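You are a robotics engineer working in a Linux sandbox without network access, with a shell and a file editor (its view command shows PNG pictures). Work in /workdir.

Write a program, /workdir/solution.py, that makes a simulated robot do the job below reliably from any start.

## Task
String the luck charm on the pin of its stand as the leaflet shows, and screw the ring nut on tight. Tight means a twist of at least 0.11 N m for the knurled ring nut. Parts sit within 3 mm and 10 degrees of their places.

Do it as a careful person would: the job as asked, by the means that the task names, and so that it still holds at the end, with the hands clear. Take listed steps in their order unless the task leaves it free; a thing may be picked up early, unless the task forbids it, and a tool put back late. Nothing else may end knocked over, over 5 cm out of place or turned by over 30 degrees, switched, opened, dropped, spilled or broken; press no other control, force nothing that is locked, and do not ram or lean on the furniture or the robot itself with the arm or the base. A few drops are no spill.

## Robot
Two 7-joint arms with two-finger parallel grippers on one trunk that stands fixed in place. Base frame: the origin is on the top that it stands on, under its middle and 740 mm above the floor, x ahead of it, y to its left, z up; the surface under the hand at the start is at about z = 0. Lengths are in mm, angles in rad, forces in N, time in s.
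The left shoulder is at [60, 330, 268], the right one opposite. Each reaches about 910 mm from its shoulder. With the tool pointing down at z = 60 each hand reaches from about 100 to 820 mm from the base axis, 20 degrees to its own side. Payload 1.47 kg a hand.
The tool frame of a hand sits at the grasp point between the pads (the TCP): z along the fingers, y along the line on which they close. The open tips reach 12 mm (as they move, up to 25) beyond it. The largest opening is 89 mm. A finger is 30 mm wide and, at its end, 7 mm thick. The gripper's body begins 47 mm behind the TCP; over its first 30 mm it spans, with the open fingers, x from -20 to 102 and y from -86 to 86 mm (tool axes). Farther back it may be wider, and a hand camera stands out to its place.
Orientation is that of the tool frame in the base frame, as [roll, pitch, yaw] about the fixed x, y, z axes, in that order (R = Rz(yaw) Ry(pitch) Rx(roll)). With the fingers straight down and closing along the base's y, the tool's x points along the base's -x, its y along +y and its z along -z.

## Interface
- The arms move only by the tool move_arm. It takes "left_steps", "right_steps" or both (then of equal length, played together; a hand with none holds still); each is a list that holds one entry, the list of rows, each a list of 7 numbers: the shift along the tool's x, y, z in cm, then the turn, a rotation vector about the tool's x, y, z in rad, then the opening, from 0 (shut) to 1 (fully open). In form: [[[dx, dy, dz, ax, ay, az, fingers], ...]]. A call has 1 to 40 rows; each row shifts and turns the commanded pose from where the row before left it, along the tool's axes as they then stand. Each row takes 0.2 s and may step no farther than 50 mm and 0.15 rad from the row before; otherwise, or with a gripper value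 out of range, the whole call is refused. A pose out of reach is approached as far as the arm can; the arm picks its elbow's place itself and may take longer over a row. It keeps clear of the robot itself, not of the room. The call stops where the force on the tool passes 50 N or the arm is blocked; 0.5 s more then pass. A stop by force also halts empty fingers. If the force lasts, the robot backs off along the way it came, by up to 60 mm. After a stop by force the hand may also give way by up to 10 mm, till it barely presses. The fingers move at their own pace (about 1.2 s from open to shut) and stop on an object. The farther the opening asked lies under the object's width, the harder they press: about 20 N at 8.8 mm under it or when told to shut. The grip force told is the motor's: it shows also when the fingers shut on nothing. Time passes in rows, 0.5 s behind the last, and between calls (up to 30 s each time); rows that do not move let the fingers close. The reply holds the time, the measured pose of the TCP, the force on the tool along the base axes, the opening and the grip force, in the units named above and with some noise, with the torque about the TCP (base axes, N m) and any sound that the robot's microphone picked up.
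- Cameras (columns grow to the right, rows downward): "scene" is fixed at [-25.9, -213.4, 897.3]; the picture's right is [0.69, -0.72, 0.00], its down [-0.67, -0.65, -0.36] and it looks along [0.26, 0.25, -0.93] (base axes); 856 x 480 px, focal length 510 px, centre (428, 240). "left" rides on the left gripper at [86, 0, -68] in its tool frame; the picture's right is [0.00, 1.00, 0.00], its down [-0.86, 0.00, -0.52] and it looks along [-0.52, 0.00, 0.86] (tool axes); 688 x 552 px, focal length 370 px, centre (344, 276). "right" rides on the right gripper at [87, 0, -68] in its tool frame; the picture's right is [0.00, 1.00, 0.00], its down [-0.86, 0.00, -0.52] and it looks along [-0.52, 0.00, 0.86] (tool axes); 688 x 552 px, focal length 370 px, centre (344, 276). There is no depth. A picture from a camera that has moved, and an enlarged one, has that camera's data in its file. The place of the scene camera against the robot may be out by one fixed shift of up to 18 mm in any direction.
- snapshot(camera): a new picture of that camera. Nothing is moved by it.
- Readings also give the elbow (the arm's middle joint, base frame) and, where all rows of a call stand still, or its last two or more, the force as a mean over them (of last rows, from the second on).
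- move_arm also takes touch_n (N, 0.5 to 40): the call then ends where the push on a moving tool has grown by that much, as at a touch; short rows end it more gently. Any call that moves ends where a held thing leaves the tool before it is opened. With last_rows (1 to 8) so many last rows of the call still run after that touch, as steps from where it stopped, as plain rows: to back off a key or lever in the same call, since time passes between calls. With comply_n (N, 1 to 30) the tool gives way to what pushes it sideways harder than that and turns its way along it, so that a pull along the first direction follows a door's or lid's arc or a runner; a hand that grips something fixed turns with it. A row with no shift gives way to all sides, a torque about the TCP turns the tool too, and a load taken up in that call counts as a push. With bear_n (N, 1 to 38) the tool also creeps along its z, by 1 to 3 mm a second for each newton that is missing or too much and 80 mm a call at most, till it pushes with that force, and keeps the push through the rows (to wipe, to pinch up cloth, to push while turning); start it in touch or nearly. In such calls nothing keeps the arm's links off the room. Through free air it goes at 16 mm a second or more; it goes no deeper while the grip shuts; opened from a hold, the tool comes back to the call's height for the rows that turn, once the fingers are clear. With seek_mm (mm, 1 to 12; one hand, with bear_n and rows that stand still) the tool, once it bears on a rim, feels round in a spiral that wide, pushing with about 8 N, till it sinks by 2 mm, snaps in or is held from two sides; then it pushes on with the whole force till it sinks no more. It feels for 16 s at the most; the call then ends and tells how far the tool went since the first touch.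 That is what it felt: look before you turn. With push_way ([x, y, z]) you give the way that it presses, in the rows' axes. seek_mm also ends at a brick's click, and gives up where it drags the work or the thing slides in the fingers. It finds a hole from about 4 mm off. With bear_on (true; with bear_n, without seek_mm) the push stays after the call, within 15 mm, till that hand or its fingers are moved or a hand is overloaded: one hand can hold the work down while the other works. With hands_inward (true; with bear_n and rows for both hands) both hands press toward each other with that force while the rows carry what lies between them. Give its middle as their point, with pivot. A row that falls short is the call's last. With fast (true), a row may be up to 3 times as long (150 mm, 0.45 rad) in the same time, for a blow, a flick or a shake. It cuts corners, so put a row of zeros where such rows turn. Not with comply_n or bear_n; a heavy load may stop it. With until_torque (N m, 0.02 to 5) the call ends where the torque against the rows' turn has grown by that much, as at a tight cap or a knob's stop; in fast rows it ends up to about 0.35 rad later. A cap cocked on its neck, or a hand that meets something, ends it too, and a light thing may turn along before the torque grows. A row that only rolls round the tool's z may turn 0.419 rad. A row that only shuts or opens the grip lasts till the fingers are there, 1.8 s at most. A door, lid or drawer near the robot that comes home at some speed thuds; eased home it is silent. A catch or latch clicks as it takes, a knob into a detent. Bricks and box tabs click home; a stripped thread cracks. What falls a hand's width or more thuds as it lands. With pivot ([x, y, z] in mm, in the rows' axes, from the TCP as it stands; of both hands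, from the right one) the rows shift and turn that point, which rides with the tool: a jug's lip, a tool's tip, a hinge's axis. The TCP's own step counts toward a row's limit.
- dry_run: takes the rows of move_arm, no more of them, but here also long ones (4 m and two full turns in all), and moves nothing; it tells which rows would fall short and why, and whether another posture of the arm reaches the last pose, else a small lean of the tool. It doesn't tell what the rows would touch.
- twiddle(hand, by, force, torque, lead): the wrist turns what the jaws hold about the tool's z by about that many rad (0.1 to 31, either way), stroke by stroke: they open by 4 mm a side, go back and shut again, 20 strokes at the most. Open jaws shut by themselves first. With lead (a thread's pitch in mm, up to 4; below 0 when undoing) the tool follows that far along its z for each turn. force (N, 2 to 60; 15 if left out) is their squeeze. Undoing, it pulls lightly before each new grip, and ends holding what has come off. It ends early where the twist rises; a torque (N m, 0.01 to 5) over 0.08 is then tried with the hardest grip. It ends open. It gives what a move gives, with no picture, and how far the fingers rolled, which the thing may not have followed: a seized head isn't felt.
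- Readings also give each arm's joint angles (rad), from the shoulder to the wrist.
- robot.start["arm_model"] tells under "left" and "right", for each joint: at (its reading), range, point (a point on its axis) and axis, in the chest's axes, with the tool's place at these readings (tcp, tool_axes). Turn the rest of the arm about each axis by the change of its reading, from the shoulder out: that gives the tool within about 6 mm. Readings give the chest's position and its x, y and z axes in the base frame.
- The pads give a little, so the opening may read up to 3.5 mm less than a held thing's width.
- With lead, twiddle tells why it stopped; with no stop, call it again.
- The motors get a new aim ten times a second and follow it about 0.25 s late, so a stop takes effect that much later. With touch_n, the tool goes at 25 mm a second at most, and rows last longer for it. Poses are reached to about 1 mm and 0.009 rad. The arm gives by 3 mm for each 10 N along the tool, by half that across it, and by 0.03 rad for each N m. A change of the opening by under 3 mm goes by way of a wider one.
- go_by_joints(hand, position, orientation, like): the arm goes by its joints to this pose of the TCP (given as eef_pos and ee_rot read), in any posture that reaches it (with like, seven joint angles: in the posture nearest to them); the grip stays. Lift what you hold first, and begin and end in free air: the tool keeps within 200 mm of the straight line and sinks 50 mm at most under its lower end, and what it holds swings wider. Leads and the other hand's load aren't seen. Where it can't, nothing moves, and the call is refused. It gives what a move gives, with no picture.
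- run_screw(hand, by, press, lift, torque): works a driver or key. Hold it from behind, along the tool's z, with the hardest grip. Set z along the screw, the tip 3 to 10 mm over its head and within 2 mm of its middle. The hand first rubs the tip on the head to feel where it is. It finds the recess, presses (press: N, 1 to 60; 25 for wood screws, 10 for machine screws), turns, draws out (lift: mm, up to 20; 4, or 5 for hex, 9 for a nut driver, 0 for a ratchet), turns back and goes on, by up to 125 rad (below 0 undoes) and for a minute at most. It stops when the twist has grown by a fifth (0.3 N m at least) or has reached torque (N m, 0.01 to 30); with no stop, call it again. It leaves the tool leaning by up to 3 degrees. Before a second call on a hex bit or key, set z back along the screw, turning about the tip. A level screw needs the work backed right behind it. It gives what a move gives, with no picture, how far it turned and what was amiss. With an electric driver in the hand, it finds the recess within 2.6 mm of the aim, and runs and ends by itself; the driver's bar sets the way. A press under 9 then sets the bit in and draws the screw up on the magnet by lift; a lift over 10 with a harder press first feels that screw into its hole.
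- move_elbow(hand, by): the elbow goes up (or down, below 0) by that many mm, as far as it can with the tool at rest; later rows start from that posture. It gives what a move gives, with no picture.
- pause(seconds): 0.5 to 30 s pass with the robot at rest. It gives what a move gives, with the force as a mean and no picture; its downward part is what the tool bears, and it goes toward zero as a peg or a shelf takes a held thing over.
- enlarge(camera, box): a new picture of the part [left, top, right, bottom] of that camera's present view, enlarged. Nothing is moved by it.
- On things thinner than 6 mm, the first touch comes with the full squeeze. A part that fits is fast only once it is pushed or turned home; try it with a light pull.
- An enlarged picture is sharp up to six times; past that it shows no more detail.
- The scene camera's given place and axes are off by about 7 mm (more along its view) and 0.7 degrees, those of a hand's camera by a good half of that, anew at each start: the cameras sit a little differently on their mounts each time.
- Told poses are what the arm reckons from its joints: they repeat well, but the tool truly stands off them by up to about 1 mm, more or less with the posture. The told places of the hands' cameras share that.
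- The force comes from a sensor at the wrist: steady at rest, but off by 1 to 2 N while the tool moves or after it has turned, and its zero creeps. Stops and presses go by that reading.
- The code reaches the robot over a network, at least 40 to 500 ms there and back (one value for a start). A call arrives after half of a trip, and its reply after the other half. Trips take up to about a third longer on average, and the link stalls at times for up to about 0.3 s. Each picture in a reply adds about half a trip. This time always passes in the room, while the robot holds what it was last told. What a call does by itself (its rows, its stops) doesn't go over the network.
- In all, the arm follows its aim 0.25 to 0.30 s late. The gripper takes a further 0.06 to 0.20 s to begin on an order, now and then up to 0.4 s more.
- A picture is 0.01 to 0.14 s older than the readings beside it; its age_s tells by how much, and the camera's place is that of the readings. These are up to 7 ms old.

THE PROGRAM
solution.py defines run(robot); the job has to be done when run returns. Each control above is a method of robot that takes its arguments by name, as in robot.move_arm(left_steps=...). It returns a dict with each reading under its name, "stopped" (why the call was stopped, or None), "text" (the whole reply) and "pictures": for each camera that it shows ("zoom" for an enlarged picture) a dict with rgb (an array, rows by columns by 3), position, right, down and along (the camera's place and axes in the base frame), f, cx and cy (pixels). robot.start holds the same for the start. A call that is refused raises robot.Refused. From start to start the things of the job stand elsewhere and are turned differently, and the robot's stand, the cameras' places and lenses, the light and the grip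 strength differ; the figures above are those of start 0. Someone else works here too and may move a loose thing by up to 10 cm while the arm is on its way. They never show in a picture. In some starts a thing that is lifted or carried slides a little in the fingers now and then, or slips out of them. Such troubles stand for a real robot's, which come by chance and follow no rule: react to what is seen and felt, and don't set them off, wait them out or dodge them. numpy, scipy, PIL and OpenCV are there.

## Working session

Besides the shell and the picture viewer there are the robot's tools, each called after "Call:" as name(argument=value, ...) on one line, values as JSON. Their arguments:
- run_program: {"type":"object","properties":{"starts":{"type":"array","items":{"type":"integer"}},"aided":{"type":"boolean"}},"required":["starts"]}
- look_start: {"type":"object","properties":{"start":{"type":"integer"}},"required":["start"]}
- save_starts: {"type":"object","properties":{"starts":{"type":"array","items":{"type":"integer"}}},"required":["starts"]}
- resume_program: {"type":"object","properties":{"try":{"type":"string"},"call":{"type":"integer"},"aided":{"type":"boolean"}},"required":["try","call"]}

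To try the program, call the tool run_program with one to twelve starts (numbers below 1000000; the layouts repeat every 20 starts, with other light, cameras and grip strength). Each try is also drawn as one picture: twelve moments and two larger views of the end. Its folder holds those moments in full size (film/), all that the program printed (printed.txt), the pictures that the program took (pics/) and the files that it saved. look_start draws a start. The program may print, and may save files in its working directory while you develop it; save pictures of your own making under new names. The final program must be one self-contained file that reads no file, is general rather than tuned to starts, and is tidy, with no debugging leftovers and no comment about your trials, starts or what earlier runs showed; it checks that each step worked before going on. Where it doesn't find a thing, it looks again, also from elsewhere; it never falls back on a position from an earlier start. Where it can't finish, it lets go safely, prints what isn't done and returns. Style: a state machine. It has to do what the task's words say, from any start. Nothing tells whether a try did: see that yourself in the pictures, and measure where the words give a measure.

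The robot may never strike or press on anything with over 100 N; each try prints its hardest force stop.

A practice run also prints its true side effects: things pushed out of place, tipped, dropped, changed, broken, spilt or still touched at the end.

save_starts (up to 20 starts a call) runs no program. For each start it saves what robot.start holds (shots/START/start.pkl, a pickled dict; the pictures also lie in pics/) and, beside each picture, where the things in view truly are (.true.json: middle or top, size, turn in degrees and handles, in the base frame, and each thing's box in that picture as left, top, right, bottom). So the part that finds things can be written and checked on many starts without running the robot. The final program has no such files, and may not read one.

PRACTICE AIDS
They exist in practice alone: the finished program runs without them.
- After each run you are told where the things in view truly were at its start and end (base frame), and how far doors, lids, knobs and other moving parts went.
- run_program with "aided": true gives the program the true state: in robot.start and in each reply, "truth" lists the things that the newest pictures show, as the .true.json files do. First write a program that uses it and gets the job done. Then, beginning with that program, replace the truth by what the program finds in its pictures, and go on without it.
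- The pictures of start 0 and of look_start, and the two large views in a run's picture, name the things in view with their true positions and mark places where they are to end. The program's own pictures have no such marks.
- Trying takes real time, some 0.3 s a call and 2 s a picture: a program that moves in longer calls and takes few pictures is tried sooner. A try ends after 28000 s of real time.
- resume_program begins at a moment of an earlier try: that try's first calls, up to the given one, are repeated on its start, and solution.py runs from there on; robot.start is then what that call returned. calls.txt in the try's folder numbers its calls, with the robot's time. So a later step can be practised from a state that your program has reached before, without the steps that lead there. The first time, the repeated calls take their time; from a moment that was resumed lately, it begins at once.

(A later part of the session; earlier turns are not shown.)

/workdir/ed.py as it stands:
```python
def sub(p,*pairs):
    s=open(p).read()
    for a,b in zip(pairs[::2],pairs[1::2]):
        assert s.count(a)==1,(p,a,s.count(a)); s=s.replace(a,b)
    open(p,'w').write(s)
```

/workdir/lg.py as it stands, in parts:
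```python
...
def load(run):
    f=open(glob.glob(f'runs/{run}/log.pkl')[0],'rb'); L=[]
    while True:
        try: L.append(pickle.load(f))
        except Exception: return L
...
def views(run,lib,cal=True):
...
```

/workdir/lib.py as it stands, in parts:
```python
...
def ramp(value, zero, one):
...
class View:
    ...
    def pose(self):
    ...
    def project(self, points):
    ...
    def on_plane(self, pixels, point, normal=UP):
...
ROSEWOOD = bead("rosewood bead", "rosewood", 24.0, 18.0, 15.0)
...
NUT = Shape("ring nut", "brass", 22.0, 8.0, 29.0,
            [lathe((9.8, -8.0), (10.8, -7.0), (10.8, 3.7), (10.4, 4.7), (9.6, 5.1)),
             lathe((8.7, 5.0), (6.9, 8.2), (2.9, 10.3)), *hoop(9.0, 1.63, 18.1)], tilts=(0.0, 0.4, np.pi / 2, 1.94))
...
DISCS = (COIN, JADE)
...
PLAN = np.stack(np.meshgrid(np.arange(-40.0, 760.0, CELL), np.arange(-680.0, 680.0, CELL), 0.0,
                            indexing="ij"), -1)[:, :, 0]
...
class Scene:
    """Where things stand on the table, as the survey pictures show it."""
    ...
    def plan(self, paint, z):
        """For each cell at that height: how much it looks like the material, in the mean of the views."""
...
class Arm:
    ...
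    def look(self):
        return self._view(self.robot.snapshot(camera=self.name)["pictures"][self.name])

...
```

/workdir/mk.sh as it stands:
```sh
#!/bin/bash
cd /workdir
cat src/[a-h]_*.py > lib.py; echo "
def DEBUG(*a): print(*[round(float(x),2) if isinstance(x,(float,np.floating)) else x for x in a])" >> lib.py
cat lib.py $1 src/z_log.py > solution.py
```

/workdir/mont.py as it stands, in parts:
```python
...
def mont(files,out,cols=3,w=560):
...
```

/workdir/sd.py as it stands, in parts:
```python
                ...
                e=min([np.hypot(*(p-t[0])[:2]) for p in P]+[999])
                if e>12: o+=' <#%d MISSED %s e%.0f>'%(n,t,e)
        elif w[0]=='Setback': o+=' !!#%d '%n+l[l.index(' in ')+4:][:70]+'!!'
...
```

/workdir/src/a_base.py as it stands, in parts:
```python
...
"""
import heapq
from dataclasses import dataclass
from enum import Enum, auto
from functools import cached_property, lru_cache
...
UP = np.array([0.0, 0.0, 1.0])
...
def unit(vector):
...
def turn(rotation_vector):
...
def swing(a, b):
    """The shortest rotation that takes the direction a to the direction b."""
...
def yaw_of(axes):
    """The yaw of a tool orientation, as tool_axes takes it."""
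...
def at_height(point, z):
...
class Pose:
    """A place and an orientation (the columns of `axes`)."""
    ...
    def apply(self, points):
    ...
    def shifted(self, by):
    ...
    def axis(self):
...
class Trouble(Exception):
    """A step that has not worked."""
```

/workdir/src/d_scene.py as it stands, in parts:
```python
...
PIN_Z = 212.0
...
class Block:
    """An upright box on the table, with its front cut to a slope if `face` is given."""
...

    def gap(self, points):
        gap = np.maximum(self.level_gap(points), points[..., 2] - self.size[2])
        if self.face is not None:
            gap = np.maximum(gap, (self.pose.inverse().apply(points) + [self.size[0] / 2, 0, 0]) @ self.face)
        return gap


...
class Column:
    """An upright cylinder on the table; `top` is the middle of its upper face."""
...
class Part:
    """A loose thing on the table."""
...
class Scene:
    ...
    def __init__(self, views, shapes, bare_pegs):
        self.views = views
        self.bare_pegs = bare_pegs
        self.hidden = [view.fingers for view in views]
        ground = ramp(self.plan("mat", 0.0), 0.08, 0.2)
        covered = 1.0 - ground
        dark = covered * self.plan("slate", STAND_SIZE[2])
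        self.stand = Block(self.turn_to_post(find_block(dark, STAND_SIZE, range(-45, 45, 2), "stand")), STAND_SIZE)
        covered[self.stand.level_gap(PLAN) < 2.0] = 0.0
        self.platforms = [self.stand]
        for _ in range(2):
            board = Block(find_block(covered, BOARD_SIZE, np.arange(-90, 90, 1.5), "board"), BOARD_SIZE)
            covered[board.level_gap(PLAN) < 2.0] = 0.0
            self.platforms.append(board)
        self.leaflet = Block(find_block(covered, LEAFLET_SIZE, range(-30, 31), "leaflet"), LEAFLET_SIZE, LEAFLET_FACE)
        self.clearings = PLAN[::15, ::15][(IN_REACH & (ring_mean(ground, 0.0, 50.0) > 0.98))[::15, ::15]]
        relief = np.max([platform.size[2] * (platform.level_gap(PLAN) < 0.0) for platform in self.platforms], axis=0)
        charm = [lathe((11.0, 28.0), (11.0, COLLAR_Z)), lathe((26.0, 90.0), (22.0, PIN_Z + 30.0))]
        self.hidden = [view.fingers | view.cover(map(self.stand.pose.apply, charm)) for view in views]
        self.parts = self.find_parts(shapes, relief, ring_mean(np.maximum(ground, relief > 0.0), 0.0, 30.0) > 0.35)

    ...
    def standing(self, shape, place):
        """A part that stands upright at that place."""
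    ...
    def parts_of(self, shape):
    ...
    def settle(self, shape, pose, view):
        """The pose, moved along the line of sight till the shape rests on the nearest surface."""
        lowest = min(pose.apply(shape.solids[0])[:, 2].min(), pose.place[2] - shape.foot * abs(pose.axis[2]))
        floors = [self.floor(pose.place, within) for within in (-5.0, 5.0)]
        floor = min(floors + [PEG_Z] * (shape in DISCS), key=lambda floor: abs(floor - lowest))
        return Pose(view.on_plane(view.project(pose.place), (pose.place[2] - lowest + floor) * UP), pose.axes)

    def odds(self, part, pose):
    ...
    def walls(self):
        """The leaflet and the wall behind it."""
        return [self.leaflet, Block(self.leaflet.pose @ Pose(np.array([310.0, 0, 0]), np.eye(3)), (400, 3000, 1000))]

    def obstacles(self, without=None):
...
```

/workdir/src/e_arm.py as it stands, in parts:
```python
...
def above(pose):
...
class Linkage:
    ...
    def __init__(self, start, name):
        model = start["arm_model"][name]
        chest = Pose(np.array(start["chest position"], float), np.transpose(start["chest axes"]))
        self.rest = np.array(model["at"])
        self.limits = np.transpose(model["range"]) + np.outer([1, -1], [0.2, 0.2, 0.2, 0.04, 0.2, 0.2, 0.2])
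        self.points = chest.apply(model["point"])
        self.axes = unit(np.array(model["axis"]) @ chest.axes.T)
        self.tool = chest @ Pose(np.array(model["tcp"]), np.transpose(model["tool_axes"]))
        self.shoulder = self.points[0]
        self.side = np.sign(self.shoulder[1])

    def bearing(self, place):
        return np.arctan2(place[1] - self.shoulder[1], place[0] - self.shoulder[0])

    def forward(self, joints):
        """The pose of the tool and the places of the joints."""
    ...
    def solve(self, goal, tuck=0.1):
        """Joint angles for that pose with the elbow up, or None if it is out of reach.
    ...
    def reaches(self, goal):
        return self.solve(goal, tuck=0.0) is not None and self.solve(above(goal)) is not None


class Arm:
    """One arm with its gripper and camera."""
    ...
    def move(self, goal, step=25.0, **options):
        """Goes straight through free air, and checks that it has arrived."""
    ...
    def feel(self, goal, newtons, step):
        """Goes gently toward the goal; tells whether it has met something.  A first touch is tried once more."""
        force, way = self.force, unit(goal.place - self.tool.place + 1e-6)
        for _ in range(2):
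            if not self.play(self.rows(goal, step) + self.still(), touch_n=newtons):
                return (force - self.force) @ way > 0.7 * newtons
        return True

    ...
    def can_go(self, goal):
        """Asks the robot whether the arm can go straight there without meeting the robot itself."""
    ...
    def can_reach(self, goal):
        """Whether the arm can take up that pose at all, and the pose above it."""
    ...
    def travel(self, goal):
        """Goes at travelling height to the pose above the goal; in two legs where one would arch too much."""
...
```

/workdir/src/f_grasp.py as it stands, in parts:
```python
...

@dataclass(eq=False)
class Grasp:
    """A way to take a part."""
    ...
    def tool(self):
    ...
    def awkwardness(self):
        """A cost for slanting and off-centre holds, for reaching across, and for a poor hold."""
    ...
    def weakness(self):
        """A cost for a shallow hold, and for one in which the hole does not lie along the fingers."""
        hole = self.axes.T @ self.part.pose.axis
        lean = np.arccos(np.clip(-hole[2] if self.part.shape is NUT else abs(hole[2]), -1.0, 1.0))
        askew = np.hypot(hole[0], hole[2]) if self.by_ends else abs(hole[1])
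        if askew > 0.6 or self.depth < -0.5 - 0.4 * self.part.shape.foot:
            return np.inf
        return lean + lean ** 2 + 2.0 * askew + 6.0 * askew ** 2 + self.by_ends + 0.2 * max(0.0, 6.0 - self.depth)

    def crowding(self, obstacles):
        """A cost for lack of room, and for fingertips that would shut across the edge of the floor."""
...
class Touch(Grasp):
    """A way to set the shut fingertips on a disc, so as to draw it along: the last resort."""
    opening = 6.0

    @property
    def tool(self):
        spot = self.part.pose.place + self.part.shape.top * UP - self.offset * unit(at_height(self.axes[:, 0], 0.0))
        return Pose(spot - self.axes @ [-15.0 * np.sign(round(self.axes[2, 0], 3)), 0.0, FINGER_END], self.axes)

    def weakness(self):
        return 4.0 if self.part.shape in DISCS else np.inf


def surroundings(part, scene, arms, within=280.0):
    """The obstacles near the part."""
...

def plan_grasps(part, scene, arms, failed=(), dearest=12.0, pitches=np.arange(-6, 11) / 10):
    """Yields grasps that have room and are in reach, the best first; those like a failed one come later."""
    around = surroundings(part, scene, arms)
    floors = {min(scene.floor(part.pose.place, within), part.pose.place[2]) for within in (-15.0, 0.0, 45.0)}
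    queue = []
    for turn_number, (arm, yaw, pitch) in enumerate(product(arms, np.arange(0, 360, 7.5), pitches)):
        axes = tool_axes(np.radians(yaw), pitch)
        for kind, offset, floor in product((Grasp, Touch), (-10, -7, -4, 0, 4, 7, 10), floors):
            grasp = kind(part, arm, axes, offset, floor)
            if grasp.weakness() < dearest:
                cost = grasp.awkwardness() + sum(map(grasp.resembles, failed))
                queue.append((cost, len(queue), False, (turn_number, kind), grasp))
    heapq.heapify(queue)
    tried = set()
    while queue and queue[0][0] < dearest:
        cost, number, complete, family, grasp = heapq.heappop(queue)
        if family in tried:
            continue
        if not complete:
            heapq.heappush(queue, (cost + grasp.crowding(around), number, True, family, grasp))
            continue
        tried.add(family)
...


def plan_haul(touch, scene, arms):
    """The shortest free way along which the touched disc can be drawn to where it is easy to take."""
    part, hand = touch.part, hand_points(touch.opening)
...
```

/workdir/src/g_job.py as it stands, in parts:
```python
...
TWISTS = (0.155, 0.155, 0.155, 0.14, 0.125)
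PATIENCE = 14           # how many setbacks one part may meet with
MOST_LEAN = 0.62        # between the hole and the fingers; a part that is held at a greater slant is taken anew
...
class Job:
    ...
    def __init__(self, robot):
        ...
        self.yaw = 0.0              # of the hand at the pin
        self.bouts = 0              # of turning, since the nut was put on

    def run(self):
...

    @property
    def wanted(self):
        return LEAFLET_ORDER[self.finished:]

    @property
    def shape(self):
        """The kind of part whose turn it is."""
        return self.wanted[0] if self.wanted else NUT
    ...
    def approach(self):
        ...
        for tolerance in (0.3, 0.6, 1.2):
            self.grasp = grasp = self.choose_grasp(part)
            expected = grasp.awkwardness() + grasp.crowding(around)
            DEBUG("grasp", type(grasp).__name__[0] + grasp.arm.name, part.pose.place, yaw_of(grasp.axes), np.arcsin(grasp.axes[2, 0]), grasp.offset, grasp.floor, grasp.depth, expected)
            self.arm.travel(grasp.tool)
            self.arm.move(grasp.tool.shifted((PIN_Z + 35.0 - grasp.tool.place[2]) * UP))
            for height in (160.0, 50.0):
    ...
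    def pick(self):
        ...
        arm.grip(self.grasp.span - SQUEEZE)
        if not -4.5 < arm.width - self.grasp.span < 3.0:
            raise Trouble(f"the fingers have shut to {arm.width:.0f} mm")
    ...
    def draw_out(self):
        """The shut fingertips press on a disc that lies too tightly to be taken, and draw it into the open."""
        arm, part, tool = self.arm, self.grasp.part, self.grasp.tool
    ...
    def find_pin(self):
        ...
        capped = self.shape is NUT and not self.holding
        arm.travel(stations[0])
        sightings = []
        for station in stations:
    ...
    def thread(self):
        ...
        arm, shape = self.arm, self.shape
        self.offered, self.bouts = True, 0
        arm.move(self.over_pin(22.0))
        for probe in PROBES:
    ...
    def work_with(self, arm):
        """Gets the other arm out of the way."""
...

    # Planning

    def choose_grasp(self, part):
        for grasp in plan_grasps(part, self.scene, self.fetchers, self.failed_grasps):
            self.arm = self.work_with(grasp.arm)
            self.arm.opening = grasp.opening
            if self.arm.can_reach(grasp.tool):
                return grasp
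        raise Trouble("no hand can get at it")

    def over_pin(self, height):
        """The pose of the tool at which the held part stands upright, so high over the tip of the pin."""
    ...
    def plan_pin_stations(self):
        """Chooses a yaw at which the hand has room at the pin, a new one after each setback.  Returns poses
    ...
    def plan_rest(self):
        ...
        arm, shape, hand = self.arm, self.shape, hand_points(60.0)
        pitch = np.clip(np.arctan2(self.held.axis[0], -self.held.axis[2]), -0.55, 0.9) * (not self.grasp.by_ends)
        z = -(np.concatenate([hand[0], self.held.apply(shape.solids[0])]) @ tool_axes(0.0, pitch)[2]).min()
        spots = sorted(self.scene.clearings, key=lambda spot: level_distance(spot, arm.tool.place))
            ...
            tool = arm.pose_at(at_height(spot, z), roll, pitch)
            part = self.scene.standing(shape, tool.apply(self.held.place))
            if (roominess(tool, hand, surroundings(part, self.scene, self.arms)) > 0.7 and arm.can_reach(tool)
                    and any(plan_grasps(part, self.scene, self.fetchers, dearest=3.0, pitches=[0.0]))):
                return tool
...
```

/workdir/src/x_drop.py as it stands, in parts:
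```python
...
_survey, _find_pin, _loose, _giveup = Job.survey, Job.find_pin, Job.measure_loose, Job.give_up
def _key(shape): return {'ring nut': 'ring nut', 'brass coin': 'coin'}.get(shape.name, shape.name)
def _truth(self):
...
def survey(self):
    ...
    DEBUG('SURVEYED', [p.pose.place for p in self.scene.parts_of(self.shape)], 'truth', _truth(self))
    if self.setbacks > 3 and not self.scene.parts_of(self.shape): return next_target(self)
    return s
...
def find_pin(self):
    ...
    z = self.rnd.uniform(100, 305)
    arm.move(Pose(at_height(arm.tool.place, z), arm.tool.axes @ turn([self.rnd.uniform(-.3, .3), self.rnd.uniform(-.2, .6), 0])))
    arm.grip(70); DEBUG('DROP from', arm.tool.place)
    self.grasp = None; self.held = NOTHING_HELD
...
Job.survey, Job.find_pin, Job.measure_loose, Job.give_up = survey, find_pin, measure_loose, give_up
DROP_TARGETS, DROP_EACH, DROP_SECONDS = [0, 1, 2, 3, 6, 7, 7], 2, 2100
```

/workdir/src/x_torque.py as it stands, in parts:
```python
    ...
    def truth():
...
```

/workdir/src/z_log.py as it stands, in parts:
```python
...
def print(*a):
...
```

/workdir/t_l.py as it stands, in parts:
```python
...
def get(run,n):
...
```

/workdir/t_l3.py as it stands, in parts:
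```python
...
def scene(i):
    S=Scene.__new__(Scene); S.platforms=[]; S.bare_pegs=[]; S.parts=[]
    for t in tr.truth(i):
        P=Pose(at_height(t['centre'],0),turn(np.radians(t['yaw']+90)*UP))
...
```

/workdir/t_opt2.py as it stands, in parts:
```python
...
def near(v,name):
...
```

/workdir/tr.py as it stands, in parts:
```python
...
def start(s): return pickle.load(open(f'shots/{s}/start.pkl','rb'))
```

View /workdir/v/m.png

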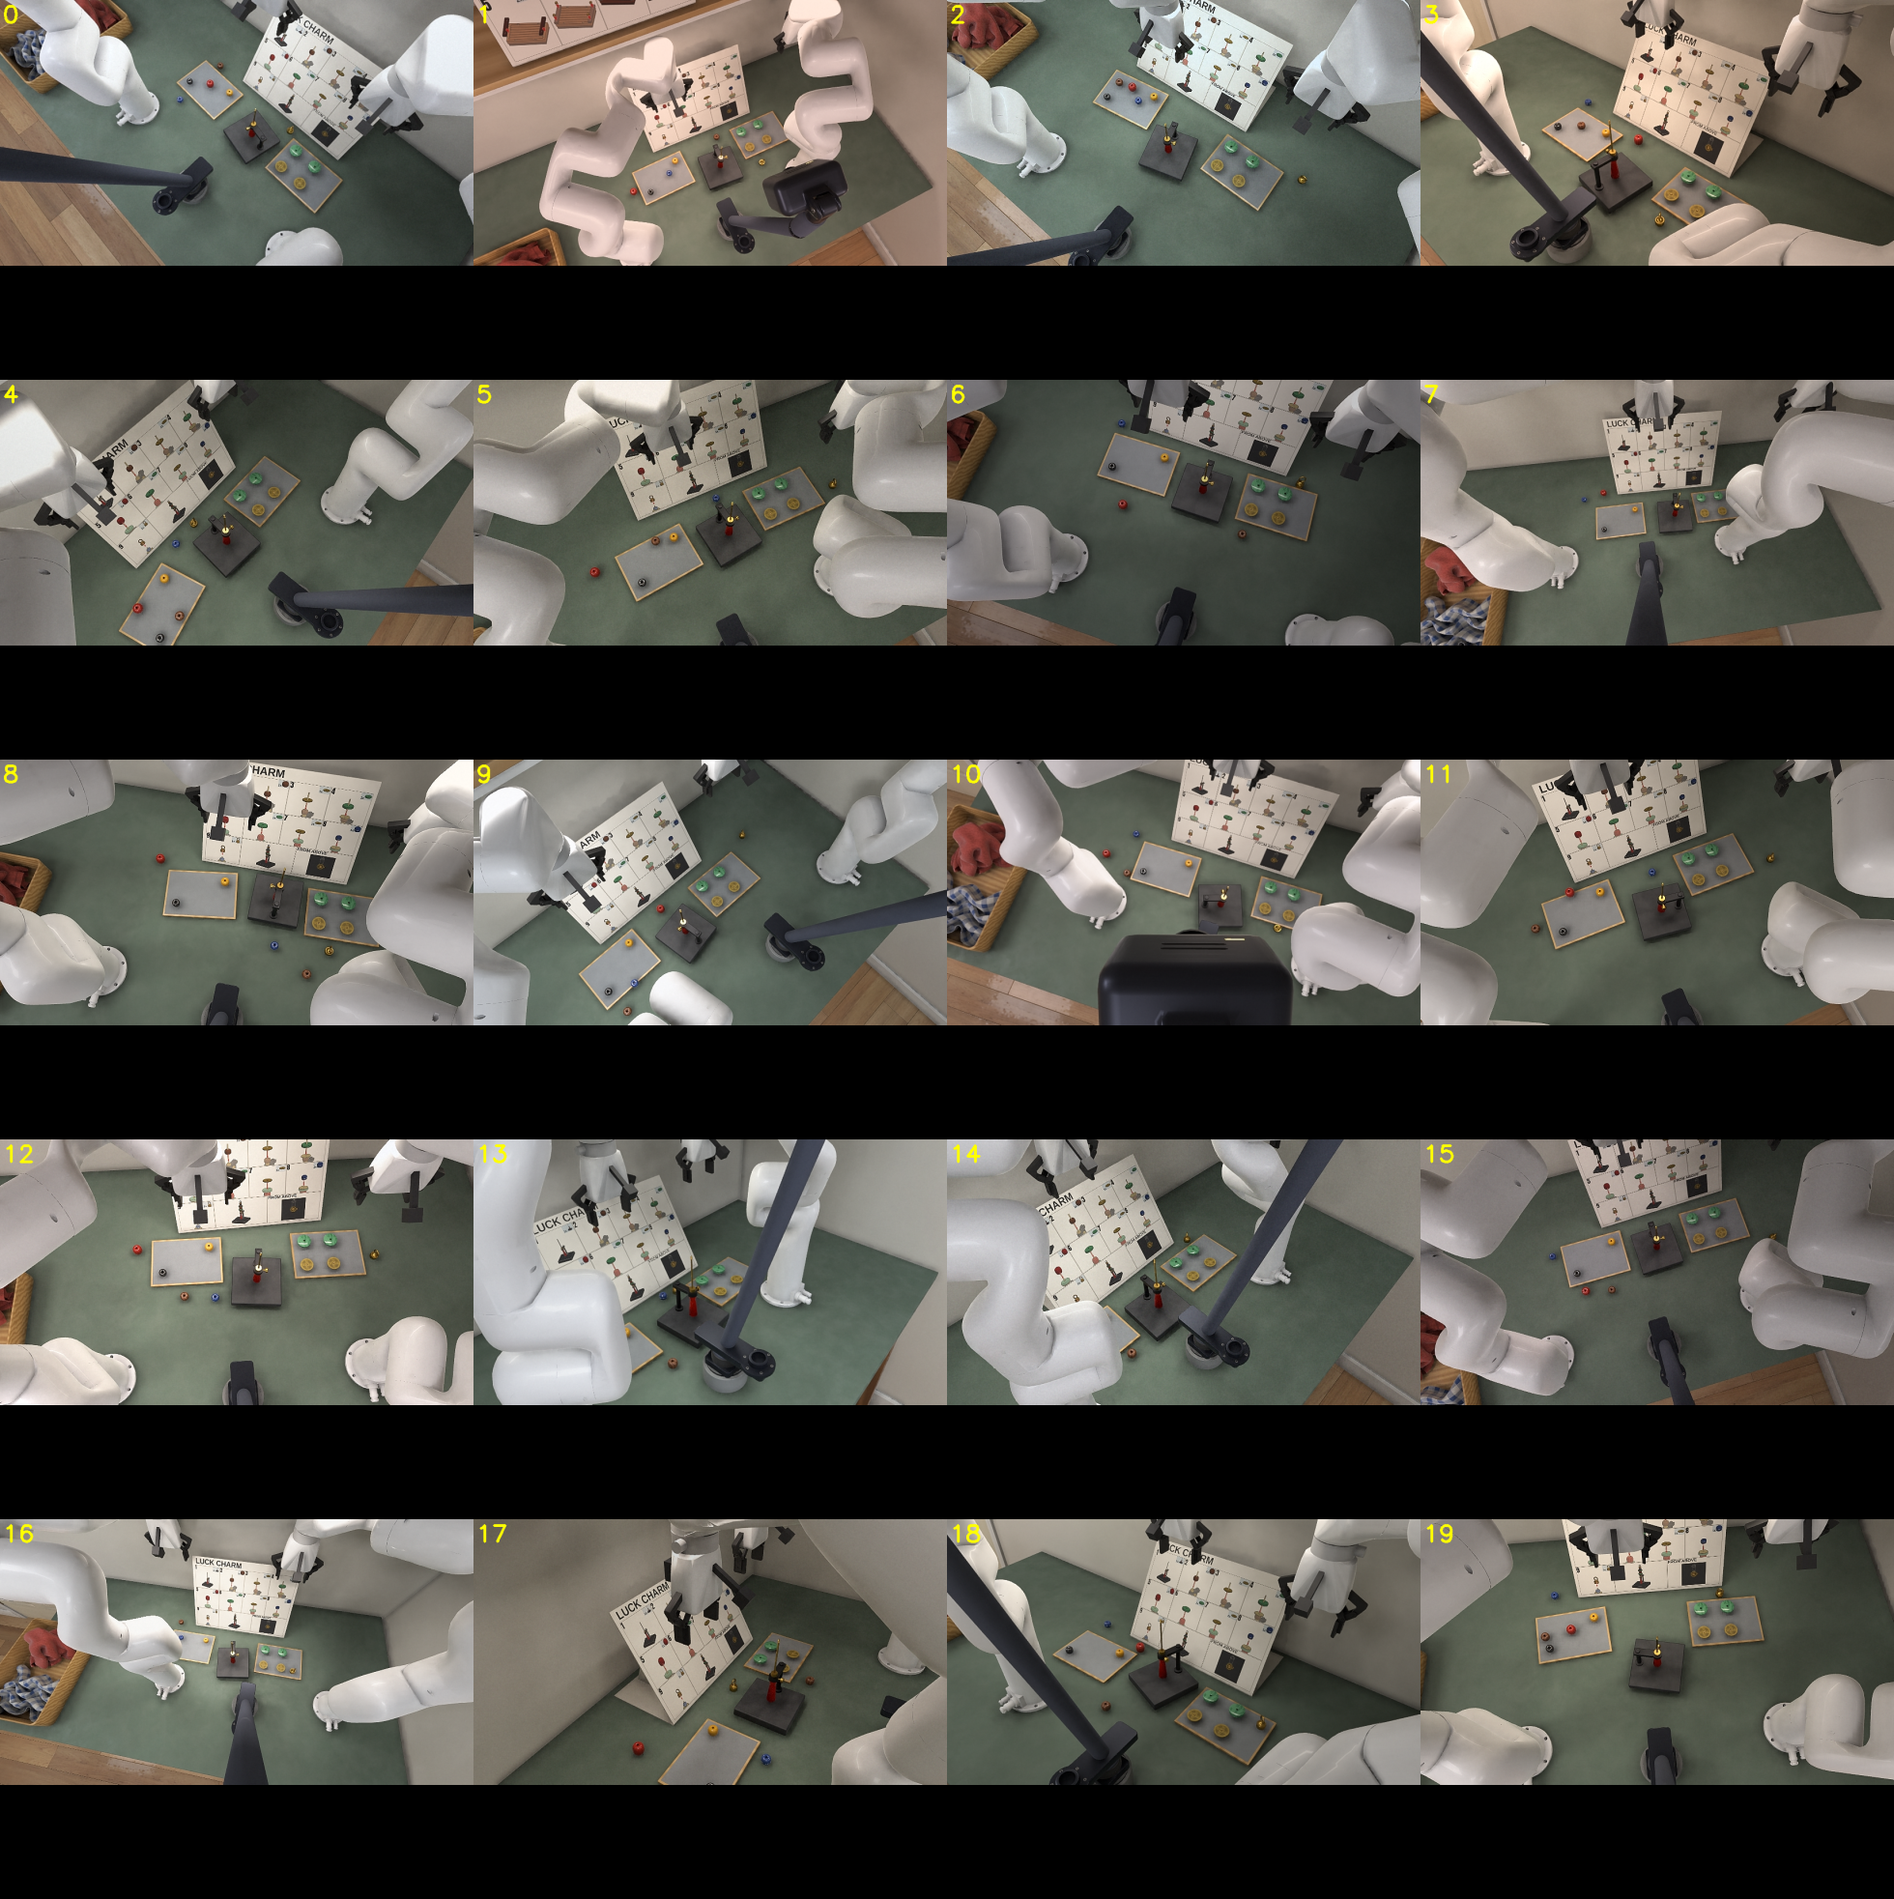

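```bash
cd /workdir && ./mk.sh && cat > t_wall.py <<'E'
import lg,lib,glob,tr,mont,cv2,pickle,os
from lib import *
lib.DEBUG=lambda *a:None
import itertools
def first(run,n=45):
    f=open(f'runs/{run}/log.pkl','rb'); L=[]
    try:
        for i in range(n): L.append(pickle.load(f))
    except Exception: pass
    return L
lg.load=first
ims=[]
for run in sorted(glob.glob('runs/009*')+glob.glob('runs/01[0156]*')):
    run=run[5:]; i=int(run.split('start')[1])
    try:
        L,A,V=lg.views(run,lib); V=[v for v in V if v.kind=='snapshot'][:12]
    except Exception as e: print(run,e); continue
    S=Scene.__new__(Scene); S.views=V; S.hidden=[v.fingers for v in V]
    g=ramp(S.plan('mat',0.0),.08,.2); prof=g[110:220].mean(0); ys=PLAN[0,:,1]
    cb=[t['centre'][1] for t in tr.truth(i%20) if 'coin board' in t['name']]
    bk=[t['centre'] for v in V for t in v.truth or [] if 'basket' in t['name']][:1]
    print(run,ys[prof>.5].min(),ys[prof>.9].min(),bk,cb)
    im=cv2.cvtColor((g*255).astype(np.uint8),8); cv2.putText(im,str(i),(5,40),0,1.4,(0,0,255),3); ims.append(im)
mont.mont(ims[:12],'v/m.png',4,400)
E
python3 t_wall.py
```

```text
009_start10 -672.0 -654.0 [] [-215.0]
009_start12 -662.0 -646.0 [] [-265.0]
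009_start15 -660.0 -642.0 [] [-265.0]
009_start7 -656.0 -638.0 [] [-315.0]Traceback (most recent call last):
  File "/workdir/t_wall.py", line 22, in <module>
    print(run,ys[prof>.5].min(),ys[prof>.9].min(),bk,cb)
              ~~~~~~~~~~~~~~~^^
    return umr_minimum(a, axis, None, out, keepdims, initial, where)
ValueError: zero-size array to reduction operation minimum which has no identity
```

View /workdir/v/m.png

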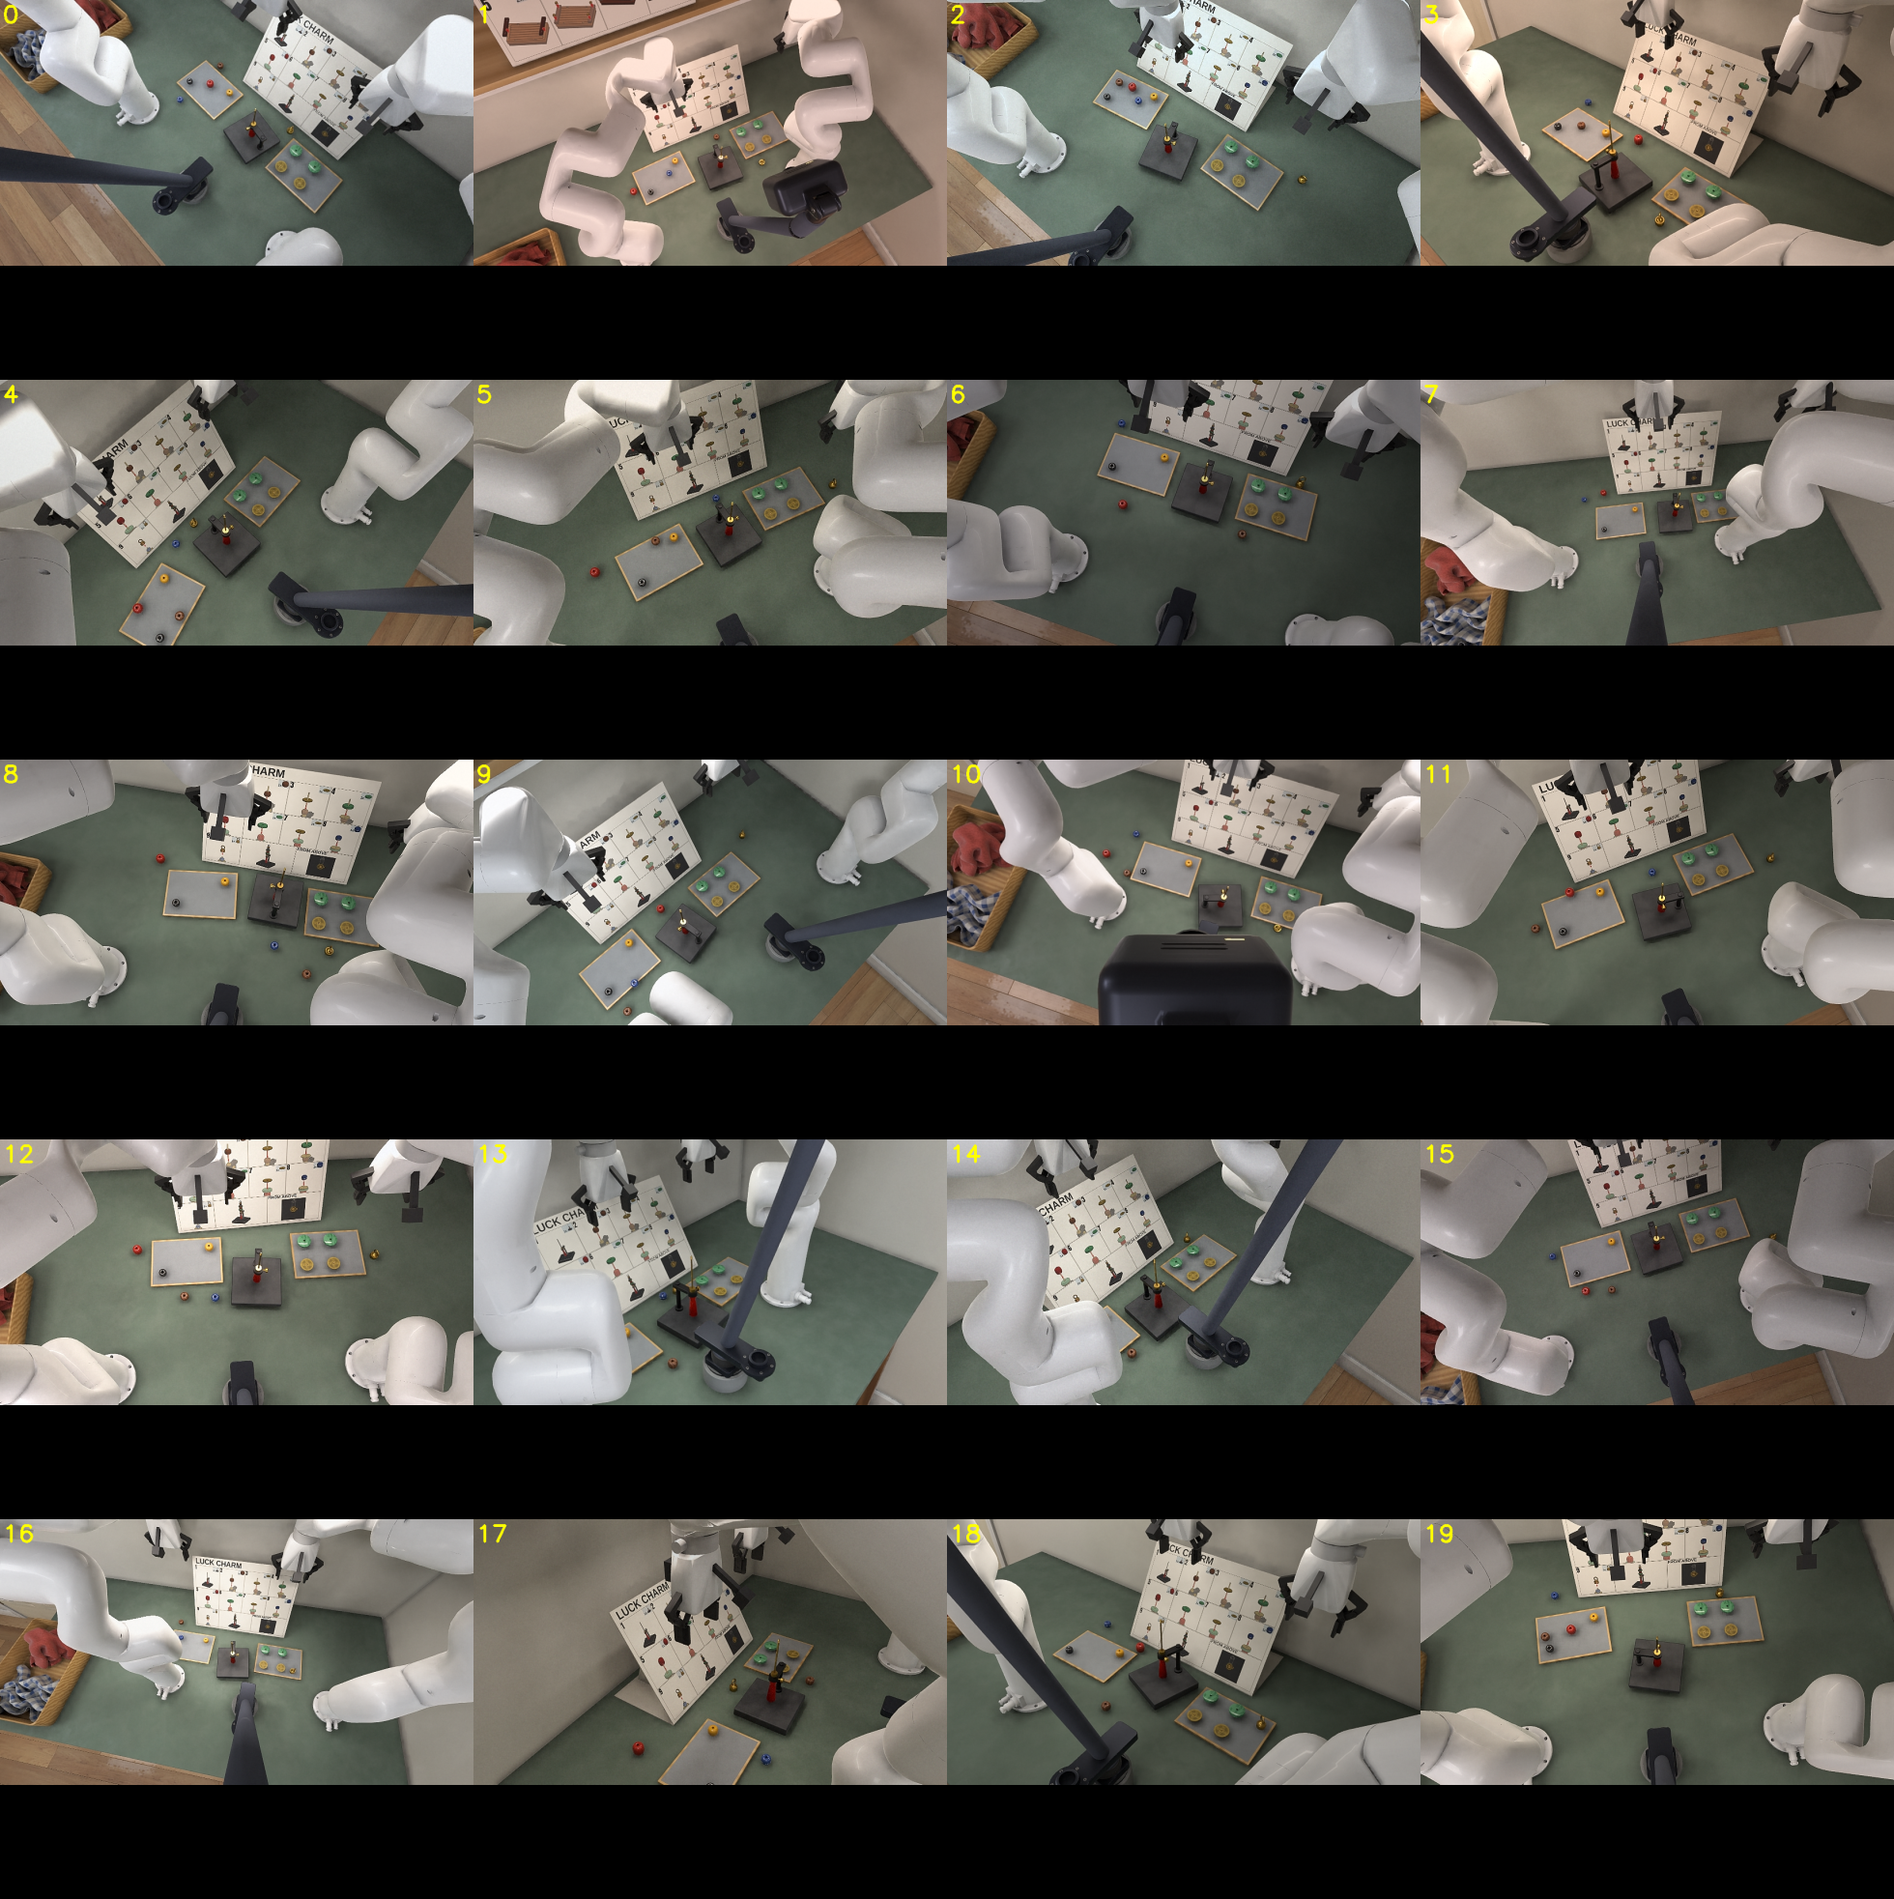

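```bash
cd /workdir && sed -i "s/    S=Scene.__new__(Scene); S.views/    if len(V)<12: continue\n    S=Scene.__new__(Scene); S.views/; s/glob.glob('runs\/009\*')+//; s/01\[0156\]/01[156]/; s/ims\[:12\],'v\/m.png',4,400/ims[:9],'v\/m.png',3,330/" t_wall.py && python3 t_wall.py; cat mont.py
```

```text
011_start20 -664.0 -646.0 [] [-215.0]
011_start21 -666.0 -648.0 [] [-265.0]
011_start24 -658.0 -640.0 [] [-215.0]
011_start27 -662.0 -646.0 [] [-315.0]
011_start29 -496.0 -494.0 [] [-15.0]
011_start30 -664.0 -648.0 [] [-215.0]
015_start22 -644.0 -644.0 [] [-165.0]
015_start23 -642.0 -642.0 [] [-165.0]
015_start25 -662.0 -644.0 [] [-315.0]
015_start26 -642.0 -640.0 [] [-165.0]
015_start28 -658.0 -638.0 [] [-265.0]
015_start29 -496.0 -494.0 [] [-15.0]
015_start31 -664.0 -646.0 [] [-265.0]
015_start33 -672.0 -656.0 [] [-265.0]
015_start34 -666.0 -648.0 [] []
015_start36 -592.0 -592.0 [] [-115.0]
015_start37 -644.0 -642.0 [] [-165.0]
015_start39 -664.0 -646.0 [] [-215.0]
016_start12 -662.0 -644.0 [] [-265.0]
016_start15 -656.0 -640.0 [] [-265.0]
016_start19 -658.0 -642.0 [] [-215.0]
016_start2 -644.0 -644.0 [] [-165.0]
016_start3 -642.0 -642.0 [] [-165.0]
016_start8 -670.0 -652.0 [] [-265.0]
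import sys,numpy as np,cv2
def mont(files,out,cols=3,w=560):
    ims=[]
    for f in files:
        im=cv2.imread(f) if isinstance(f,str) else f
        h=int(w*552/688); s=min(w/im.shape[1],h/im.shape[0])
        r=cv2.resize(im,None,fx=s,fy=s,interpolation=cv2.INTER_AREA if s<1 else cv2.INTER_CUBIC)
        c=np.zeros((h,w,3),np.uint8); c[:r.shape[0],:r.shape[1]]=r[:h,:w]
        if isinstance(f,str): cv2.putText(c,f.split('/')[-1],(4,14),0,0.45,(0,255,255),1)
        ims.append(c)
    while len(ims)%cols: ims.append(ims[0]*0)
    cv2.imwrite(out,np.vstack([np.hstack(ims[i:i+cols]) for i in range(0,len(ims),cols)]))
if __name__=='__main__': mont(sys.argv[3:],'v/m.png',int(sys.argv[1]),int(sys.argv[2]))
```

```bash
cd /workdir && python3 - <<'E'
from ed import sub
sub('src/a_base.py','import heapq\n','import heapq\nfrom contextlib import suppress\n')
sub('src/d_scene.py',
'''        self.clearings = ''','''        self.side_wall = PLAN[0, np.argmax(ground[110:220].mean(0) > 0.5), 1]      # y at the right end of the mat
        self.clearings = ''',
'''        """The leaflet and the wall behind it."""
        return [self.leaflet, Block(self.leaflet.pose @ Pose(np.array([310.0, 0, 0]), np.eye(3)), (400, 3000, 1000))]
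''','''        """The leaflet, the wall behind it and the wall at the side."""
        behind = self.leaflet.pose.shifted(310.0 * self.leaflet.pose.axes[:, 0])
        beside = Pose(np.array([0.0, self.side_wall - 200.0, 0.0]), np.eye(3))
        return [self.leaflet, Block(behind, (400, 3000, 1000)), Block(beside, (3000, 400, 1000))]
''',
'''        """The pose, moved along the line of sight till the shape rests on the nearest surface."""''',
'''        """The pose, moved along the line of sight till the shape rests on a surface, if there is one near."""''',
'''        return Pose(view.on_plane(view.project(pose.place), (pose.place[2] - lowest + floor) * UP), pose.axes)
''','''        if (lowest - floor) / np.linalg.norm(pose.place - view.pose.place) > 0.03:
            return pose
        return Pose(view.on_plane(view.project(pose.place), (pose.place[2] - lowest + floor) * UP), pose.axes)
''')
sub('src/e_arm.py',
'''        self.side = np.sign(self.shoulder[1])

''','''        self.side = np.sign(self.shoulder[1])
        self.side_wall = -np.inf

''',
'''        return self.solve(goal, tuck=0.0) is not None and self.solve(above(goal)) is not None
''','''        """Whether the tool gets to that pose and the one above it, with the arm off the wall at the side."""
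        postures = (self.solve(pose, tuck) for pose, tuck in ((goal, 0.0), (above(goal), 0.1)))
        return all(joints is not None and self.forward(joints)[1][:, 1].min() > self.side_wall + 80.0
                   for joints in postures)
''',
'''                return (force - self.force) @ way > 0.7 * newtons
''','''                return min(0.0, force @ way) - self.force @ way > 0.7 * newtons
''')
sub('src/f_grasp.py',
'"""A way to set the shut fingertips on a disc, so as to draw it along: the last resort."""','"""A way to set the shut fingertips on a part, so as to draw it along: the last resort."""',
'''        spot = self.part.pose.place + self.part.shape.top * UP - self.offset * unit(at_height(self.axes[:, 0], 0.0))
''','''        spot = self.part.top - self.offset * unit(at_height(self.axes[:, 0], 0.0))
''',
'''        return 4.0 if self.part.shape in DISCS else np.inf
''','''        if self.part.shape in DISCS:
            return 4.0
        return np.inf if self.offset and abs(self.axes[2, 0]) > 0.01 else 7.0
''',
'the touched disc can be drawn','the touched part can be drawn')
sub('src/d_scene.py',
'''    def gap(self, points):
        return Column(self.pose.place + self.shape.top * UP, self.shape.width / 2).gap(points)
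''','''    @property
    def top(self):
        return self.pose.place + (self.shape.top if self.pose.axis[2] > 0.5 else self.shape.width / 2) * UP

    def gap(self, points):
        return Column(self.top, self.shape.width / 2).gap(points)
''')
sub('src/g_job.py',
'''                continue
            if self.holding:''','''                continue
            for arm in self.arms:
                arm.linkage.side_wall = self.scene.side_wall
            if self.holding:''',
'''            self.arm.travel(grasp.tool)
            self.arm.move(grasp''','''            self.arm.move(grasp''',
'self.grasp = grasp = self.choose_grasp(part)','self.grasp = grasp = self.go_over(part)',
'''    def choose_grasp(self, part):
        for grasp in plan_grasps(part, self.scene, self.fetchers, self.failed_grasps):
            self.arm = self.work_with(grasp.arm)
            self.arm.opening = grasp.opening
            if self.arm.can_reach(grasp.tool):
                return grasp
        raise Trouble("no hand can get at it")

''','',
'''    # Planning
''','''    def go_over(self, part):
        """A hand goes to above the best grasp that the robot's own body leaves free; returns that grasp."""
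        for grasp in plan_grasps(part, self.scene, self.fetchers, self.failed_grasps):
            self.arm = arm = self.work_with(grasp.arm)
            arm.opening = grasp.opening
            if arm.can_reach(grasp.tool):
                with suppress(self.robot.Refused):
                    arm.travel(grasp.tool)
                    if arm.can_go(grasp.tool):
                        return grasp
        raise Trouble("no hand can get at it")

    # Planning
''',
'if not -4.5 < arm.width - self.grasp.span < 3.0:','if not -4.5 < arm.width - self.grasp.span < 1.8:',
'press on a disc that lies','press on a part that lies',
'PATIENCE = 14 ','PATIENCE = 12 ')
sub('t_l3.py','S.bare_pegs=[]; S.parts=[]\n','S.bare_pegs=[]; S.parts=[]; S.side_wall={9:-496,16:-592}.get(i,-645)\n')
sub('t_plan.py','S.bare_pegs=[]; S.parts=[]\n','S.bare_pegs=[]; S.parts=[]; S.side_wall=arms[1].linkage.side_wall={9:-496,16:-592}.get(i,-645)\n')
E
./mk.sh; grep -h -B1 '^expected' runs/01[156]*/out.txt | grep move_arm | sed 's/.* w \([0-9.]*\) .*/\1/' | sort -n | awk '{printf "%.0f\n",$1*2}' | uniq -c | awk '{printf "%s:%s ",$2/2,$1}'; echo
cat > t_mc.py <<'E'
from t_l3 import *
del E
class R: pass
def setup(i):
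    r=R(); r.start=tr.start(i); arms=[Arm(r,h) for h in('left','right')]; S=scene(i)
    for a in arms: a.linkage.side_wall=S.side_wall; a.can_reach=a.linkage.reaches
    return S,arms
def plan(S,arms,p):
    t=time.time(); S.parts=[p]
    g=next(plan_grasps(p,S,arms),None)
    if g is None: return 'none %.0fs'%(time.time()-t)
    o='%s %s y%.1f p%.1f o%d f%d d%.0f c%.1f'%(type(g).__name__,g.arm.name[0],yaw_of(g.axes),np.arcsin(g.axes[2,0]),g.offset,g.floor,g.depth,g.awkwardness()+g.crowding(surroundings(p,S,arms)))
    if isinstance(g,Touch):
        try: o+=' haul %s'%plan_haul(g,S,arms)
        except Trouble: o+=' NOHAUL'
    return o+' %.0fs'%(time.time()-t)
if __name__=='__main__':
    for i,sh,c,a in ((15,NUT,[232,-144.5,11],[-.93,.37,0]),(3,NUT,[106,60,8],[0,0,1]),(3,NUT,[100,52,11],[.6,.8,0]),(3,NUT,[112,68,11],[-.6,-.8,0]),(8,ROSEWOOD,[49,-171,9],[0,0,1]),(12,NUT,[501,-516,11],[0,-.93,-.36])):
        S,arms=setup(i); print(i,plan(S,arms,Part(sh,Pose(np.array(c,float),swing(UP,unit(np.array(a,float)))))),flush=True)
E
export OMP_NUM_THREADS=1 OPENBLAS_NUM_THREADS=1; (python3 t_plan.py > v/o0.txt 2>&1 & python3 t_mc.py; wait); cat v/o0.txt
```

```text
21:1 21.5:37 22:27 23:3 23.5:19 24:3 25:4 25.5:22 35:1 35.5:20 36:15 38:3 38.5:22 39:10 
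15 Touch r y-1.2 p-0.1 o0 f0 d8 c7.1 haul [-28.98   7.76   0.  ] 3s
3 Touch r y2.1 p1.0 o0 f0 d-12 c9.2 haul [-30.    51.96   0.  ] 16s
3 none 6s
3 Touch r y2.2 p1.0 o0 f0 d-6 c9.3 haul [-15.    25.98   0.  ] 8s
8 Grasp l y0.4 p0.0 o0 f0 d7 c1.8 6s
12 Grasp r y-1.6 p0.2 o0 f0 d6 c5.0 0s
0 0.5 porc l y1.8 p-0.4 o7 f0 d4 c1.6
1 3.6 bras r y-2.0 p-0.2 o0 f8 d6 c0.4 | ring r y-2.2 p-0.3 o7 f0 d4 c1.3
2 0.3 
3 0.4 
4 2.7 rose l y1.4 p-0.2 o4 f8 d5 c0.7 | ring l y0.8 p0.0 o0 f0 d6 c1.3
5 0.3 porc r y-0.9 p0.0 o-4 f0 d7 c1.0
6 0.5 
7 6.9 bras r y-2.5 p-0.3 o4 f8 d6 c0.7 | bras r y-2.5 p-0.4 o4 f8 d5 c1.1 | rose r y3.0 p-0.3 o-10 f0 d-0 c3.5
8 1.8 rose r y-1.2 p-0.3 o7 f0 d5 c1.1 | ring r y-1.7 p-0.2 o4 f0 d4 c0.9
9 0.3 rose l y3.1 p-0.3 o7 f0 d5 c1.1 | porc l y2.6 p-0.3 o7 f8 d4 c1.2
10 2.4 rose l y2.1 p-0.5 o10 f0 d5 c3.2 | lacq l y2.7 p-0.3 o0 f0 d7 c0.7 | bras r y-2.5 p-0.2 o-4 f8 d6 c0.7 | ring r y-0.0 p0.4 o-10 f0 d5 c1.8
11 0.3 
12 0.4 
13 0.4 rose l y-2.6 p-0.2 o0 f0 d4 c0.9 | bras r y-2.4 p-0.2 o0 f8 d6 c0.5 | bras r y-1.8 p-0.4 o4 f8 d5 c1.1 | porc r y-0.8 p0.0 o-7 f0 d7 c0.7
14 0.3 rose l y0.1 p0.2 o-4 f0 d5 c0.7 | bras r y-1.6 p-0.3 o0 f0 d7 c0.7
15 1.7 ring r y-2.6 p-0.2 o4 f0 d4 c0.9
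16 1.6 porc l y2.1 p-0.2 o4 f8 d5 c0.8 | ring r y-1.0 p-0.2 o4 f8 d4 c0.9
17 0.4 
18 0.3 
19 0.7 ring r y-0.0 p-0.1 o4 f0 d5 c0.5
```

```bash
cd /workdir && python3 - <<'E'
from ed import sub
sub('src/f_grasp.py',
'''@dataclass(eq=False)
class Grasp:''','''def righting_pitch(hole):
    """The pitch of the hand that best stands a part up on the table, if its hole points so in the tool frame."""
    return np.clip(np.arctan2(hole[0], -hole[2]), -0.55, 0.9) if abs(hole[1]) < 0.7 else 0.0


@dataclass(eq=False)
class Grasp:''',
'''        lean = np.arccos(np.clip(-hole[2] if self.part.shape is NUT else abs(hole[2]), -1.0, 1.0))
''','''        hole = -hole if hole[2] > 0.0 and self.part.shape is not NUT else hole
''',
'''        return lean + lean ** 2 + 2.0 * askew + 6.0 * askew ** 2 + self.by_ends + 0.2 * max(0.0, 6.0 - self.depth)
''','''        lean = np.arctan2(np.hypot(hole[0], hole[1]), -hole[2])
        unrighted = max(0.0, lean - abs(righting_pitch(hole)) - 0.3)
        return lean + lean ** 2 + 1.5 * unrighted + 2.0 * askew + 6.0 * askew ** 2 + 0.2 * max(0.0, 6.0 - self.depth)
''',
'> 0.01 else 7.0','> 0.01 else 8.5','dearest=12.0','dearest=14.0')
sub('src/g_job.py',
'''        pitch = np.clip(np.arctan2(self.held.axis[0], -self.held.axis[2]), -0.55, 0.9) * (not self.grasp.by_ends)
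''','''        pitch = righting_pitch(self.held.axis)
''',
'''            part = self.scene.standing(shape, tool.apply(self.held.place))
''','''            left = tool @ self.held
            part = self.scene.standing(shape, left.place)
            if left.axis[2] < 0.8 and shape not in DISCS:
                part.pose = Pose(at_height(left.place, shape.width / 2), swing(UP, at_height(left.axis, 0.0)))
''',
'dearest=3.0, pitches=[0.0]','dearest=3.0, pitches=(-0.6, 0.0, 0.9)',
'''        self.offered, self.bouts = True, 0
''','''        self.bouts = 0
''',
'''        arm.travel(stations[0])
''','''        self.offered = True
        arm.travel(stations[0])
''')
sub('src/x_drop.py',
'''    arm.move(Pose(at_height(arm.tool.place, z), arm.tool.axes @ turn([self.rnd.uniform(-.3, .3), self.rnd.uniform(-.2, .6), 0])))
''','''    self.pin = at_height(self.scene.stand.pose.place, PIN_Z)
    arm.travel(self.plan_pin_stations()[0])
    arm.move(self.over_pin(22.0).shifted(turn(self.rnd.uniform(0, 6.3) * UP)[0] * self.rnd.uniform(10, 85)))
''',
"'brass coin': 'coin'","'brass coin': 'brass coin'",
'[0, 1, 2, 3, 6, 7, 7], 2, 2100','[0, 1, 1, 2, 3, 6, 7, 7], 2, 2000',
"self.setbacks > 3 and not self.scene.parts_of(self.shape)","self.setbacks > 5 and not self.holding or self.setbacks > 2 and not self.scene.parts_of(self.shape)")
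sub('sd.py',"if e>12: o+=' <#","if e>20: o+=' <#")
E
./mk.sh src/x_drop.py && python3 -c "import solution" && python3 t_mc.py
```

```text
15 Touch r y-1.2 p-0.1 o0 f0 d8 c8.6 haul [-28.98   7.76   0.  ] 3s
3 Touch r y2.1 p1.0 o0 f0 d-12 c10.7 haul [-30.    51.96   0.  ] 16s
3 none 6s
3 Touch r y2.2 p1.0 o0 f0 d-6 c10.8 haul [-15.    25.98   0.  ] 8s
8 Grasp l y0.4 p0.0 o0 f0 d7 c1.8 6s
12 Grasp r y-1.6 p0.3 o-7 f0 d7 c6.2 0s
```

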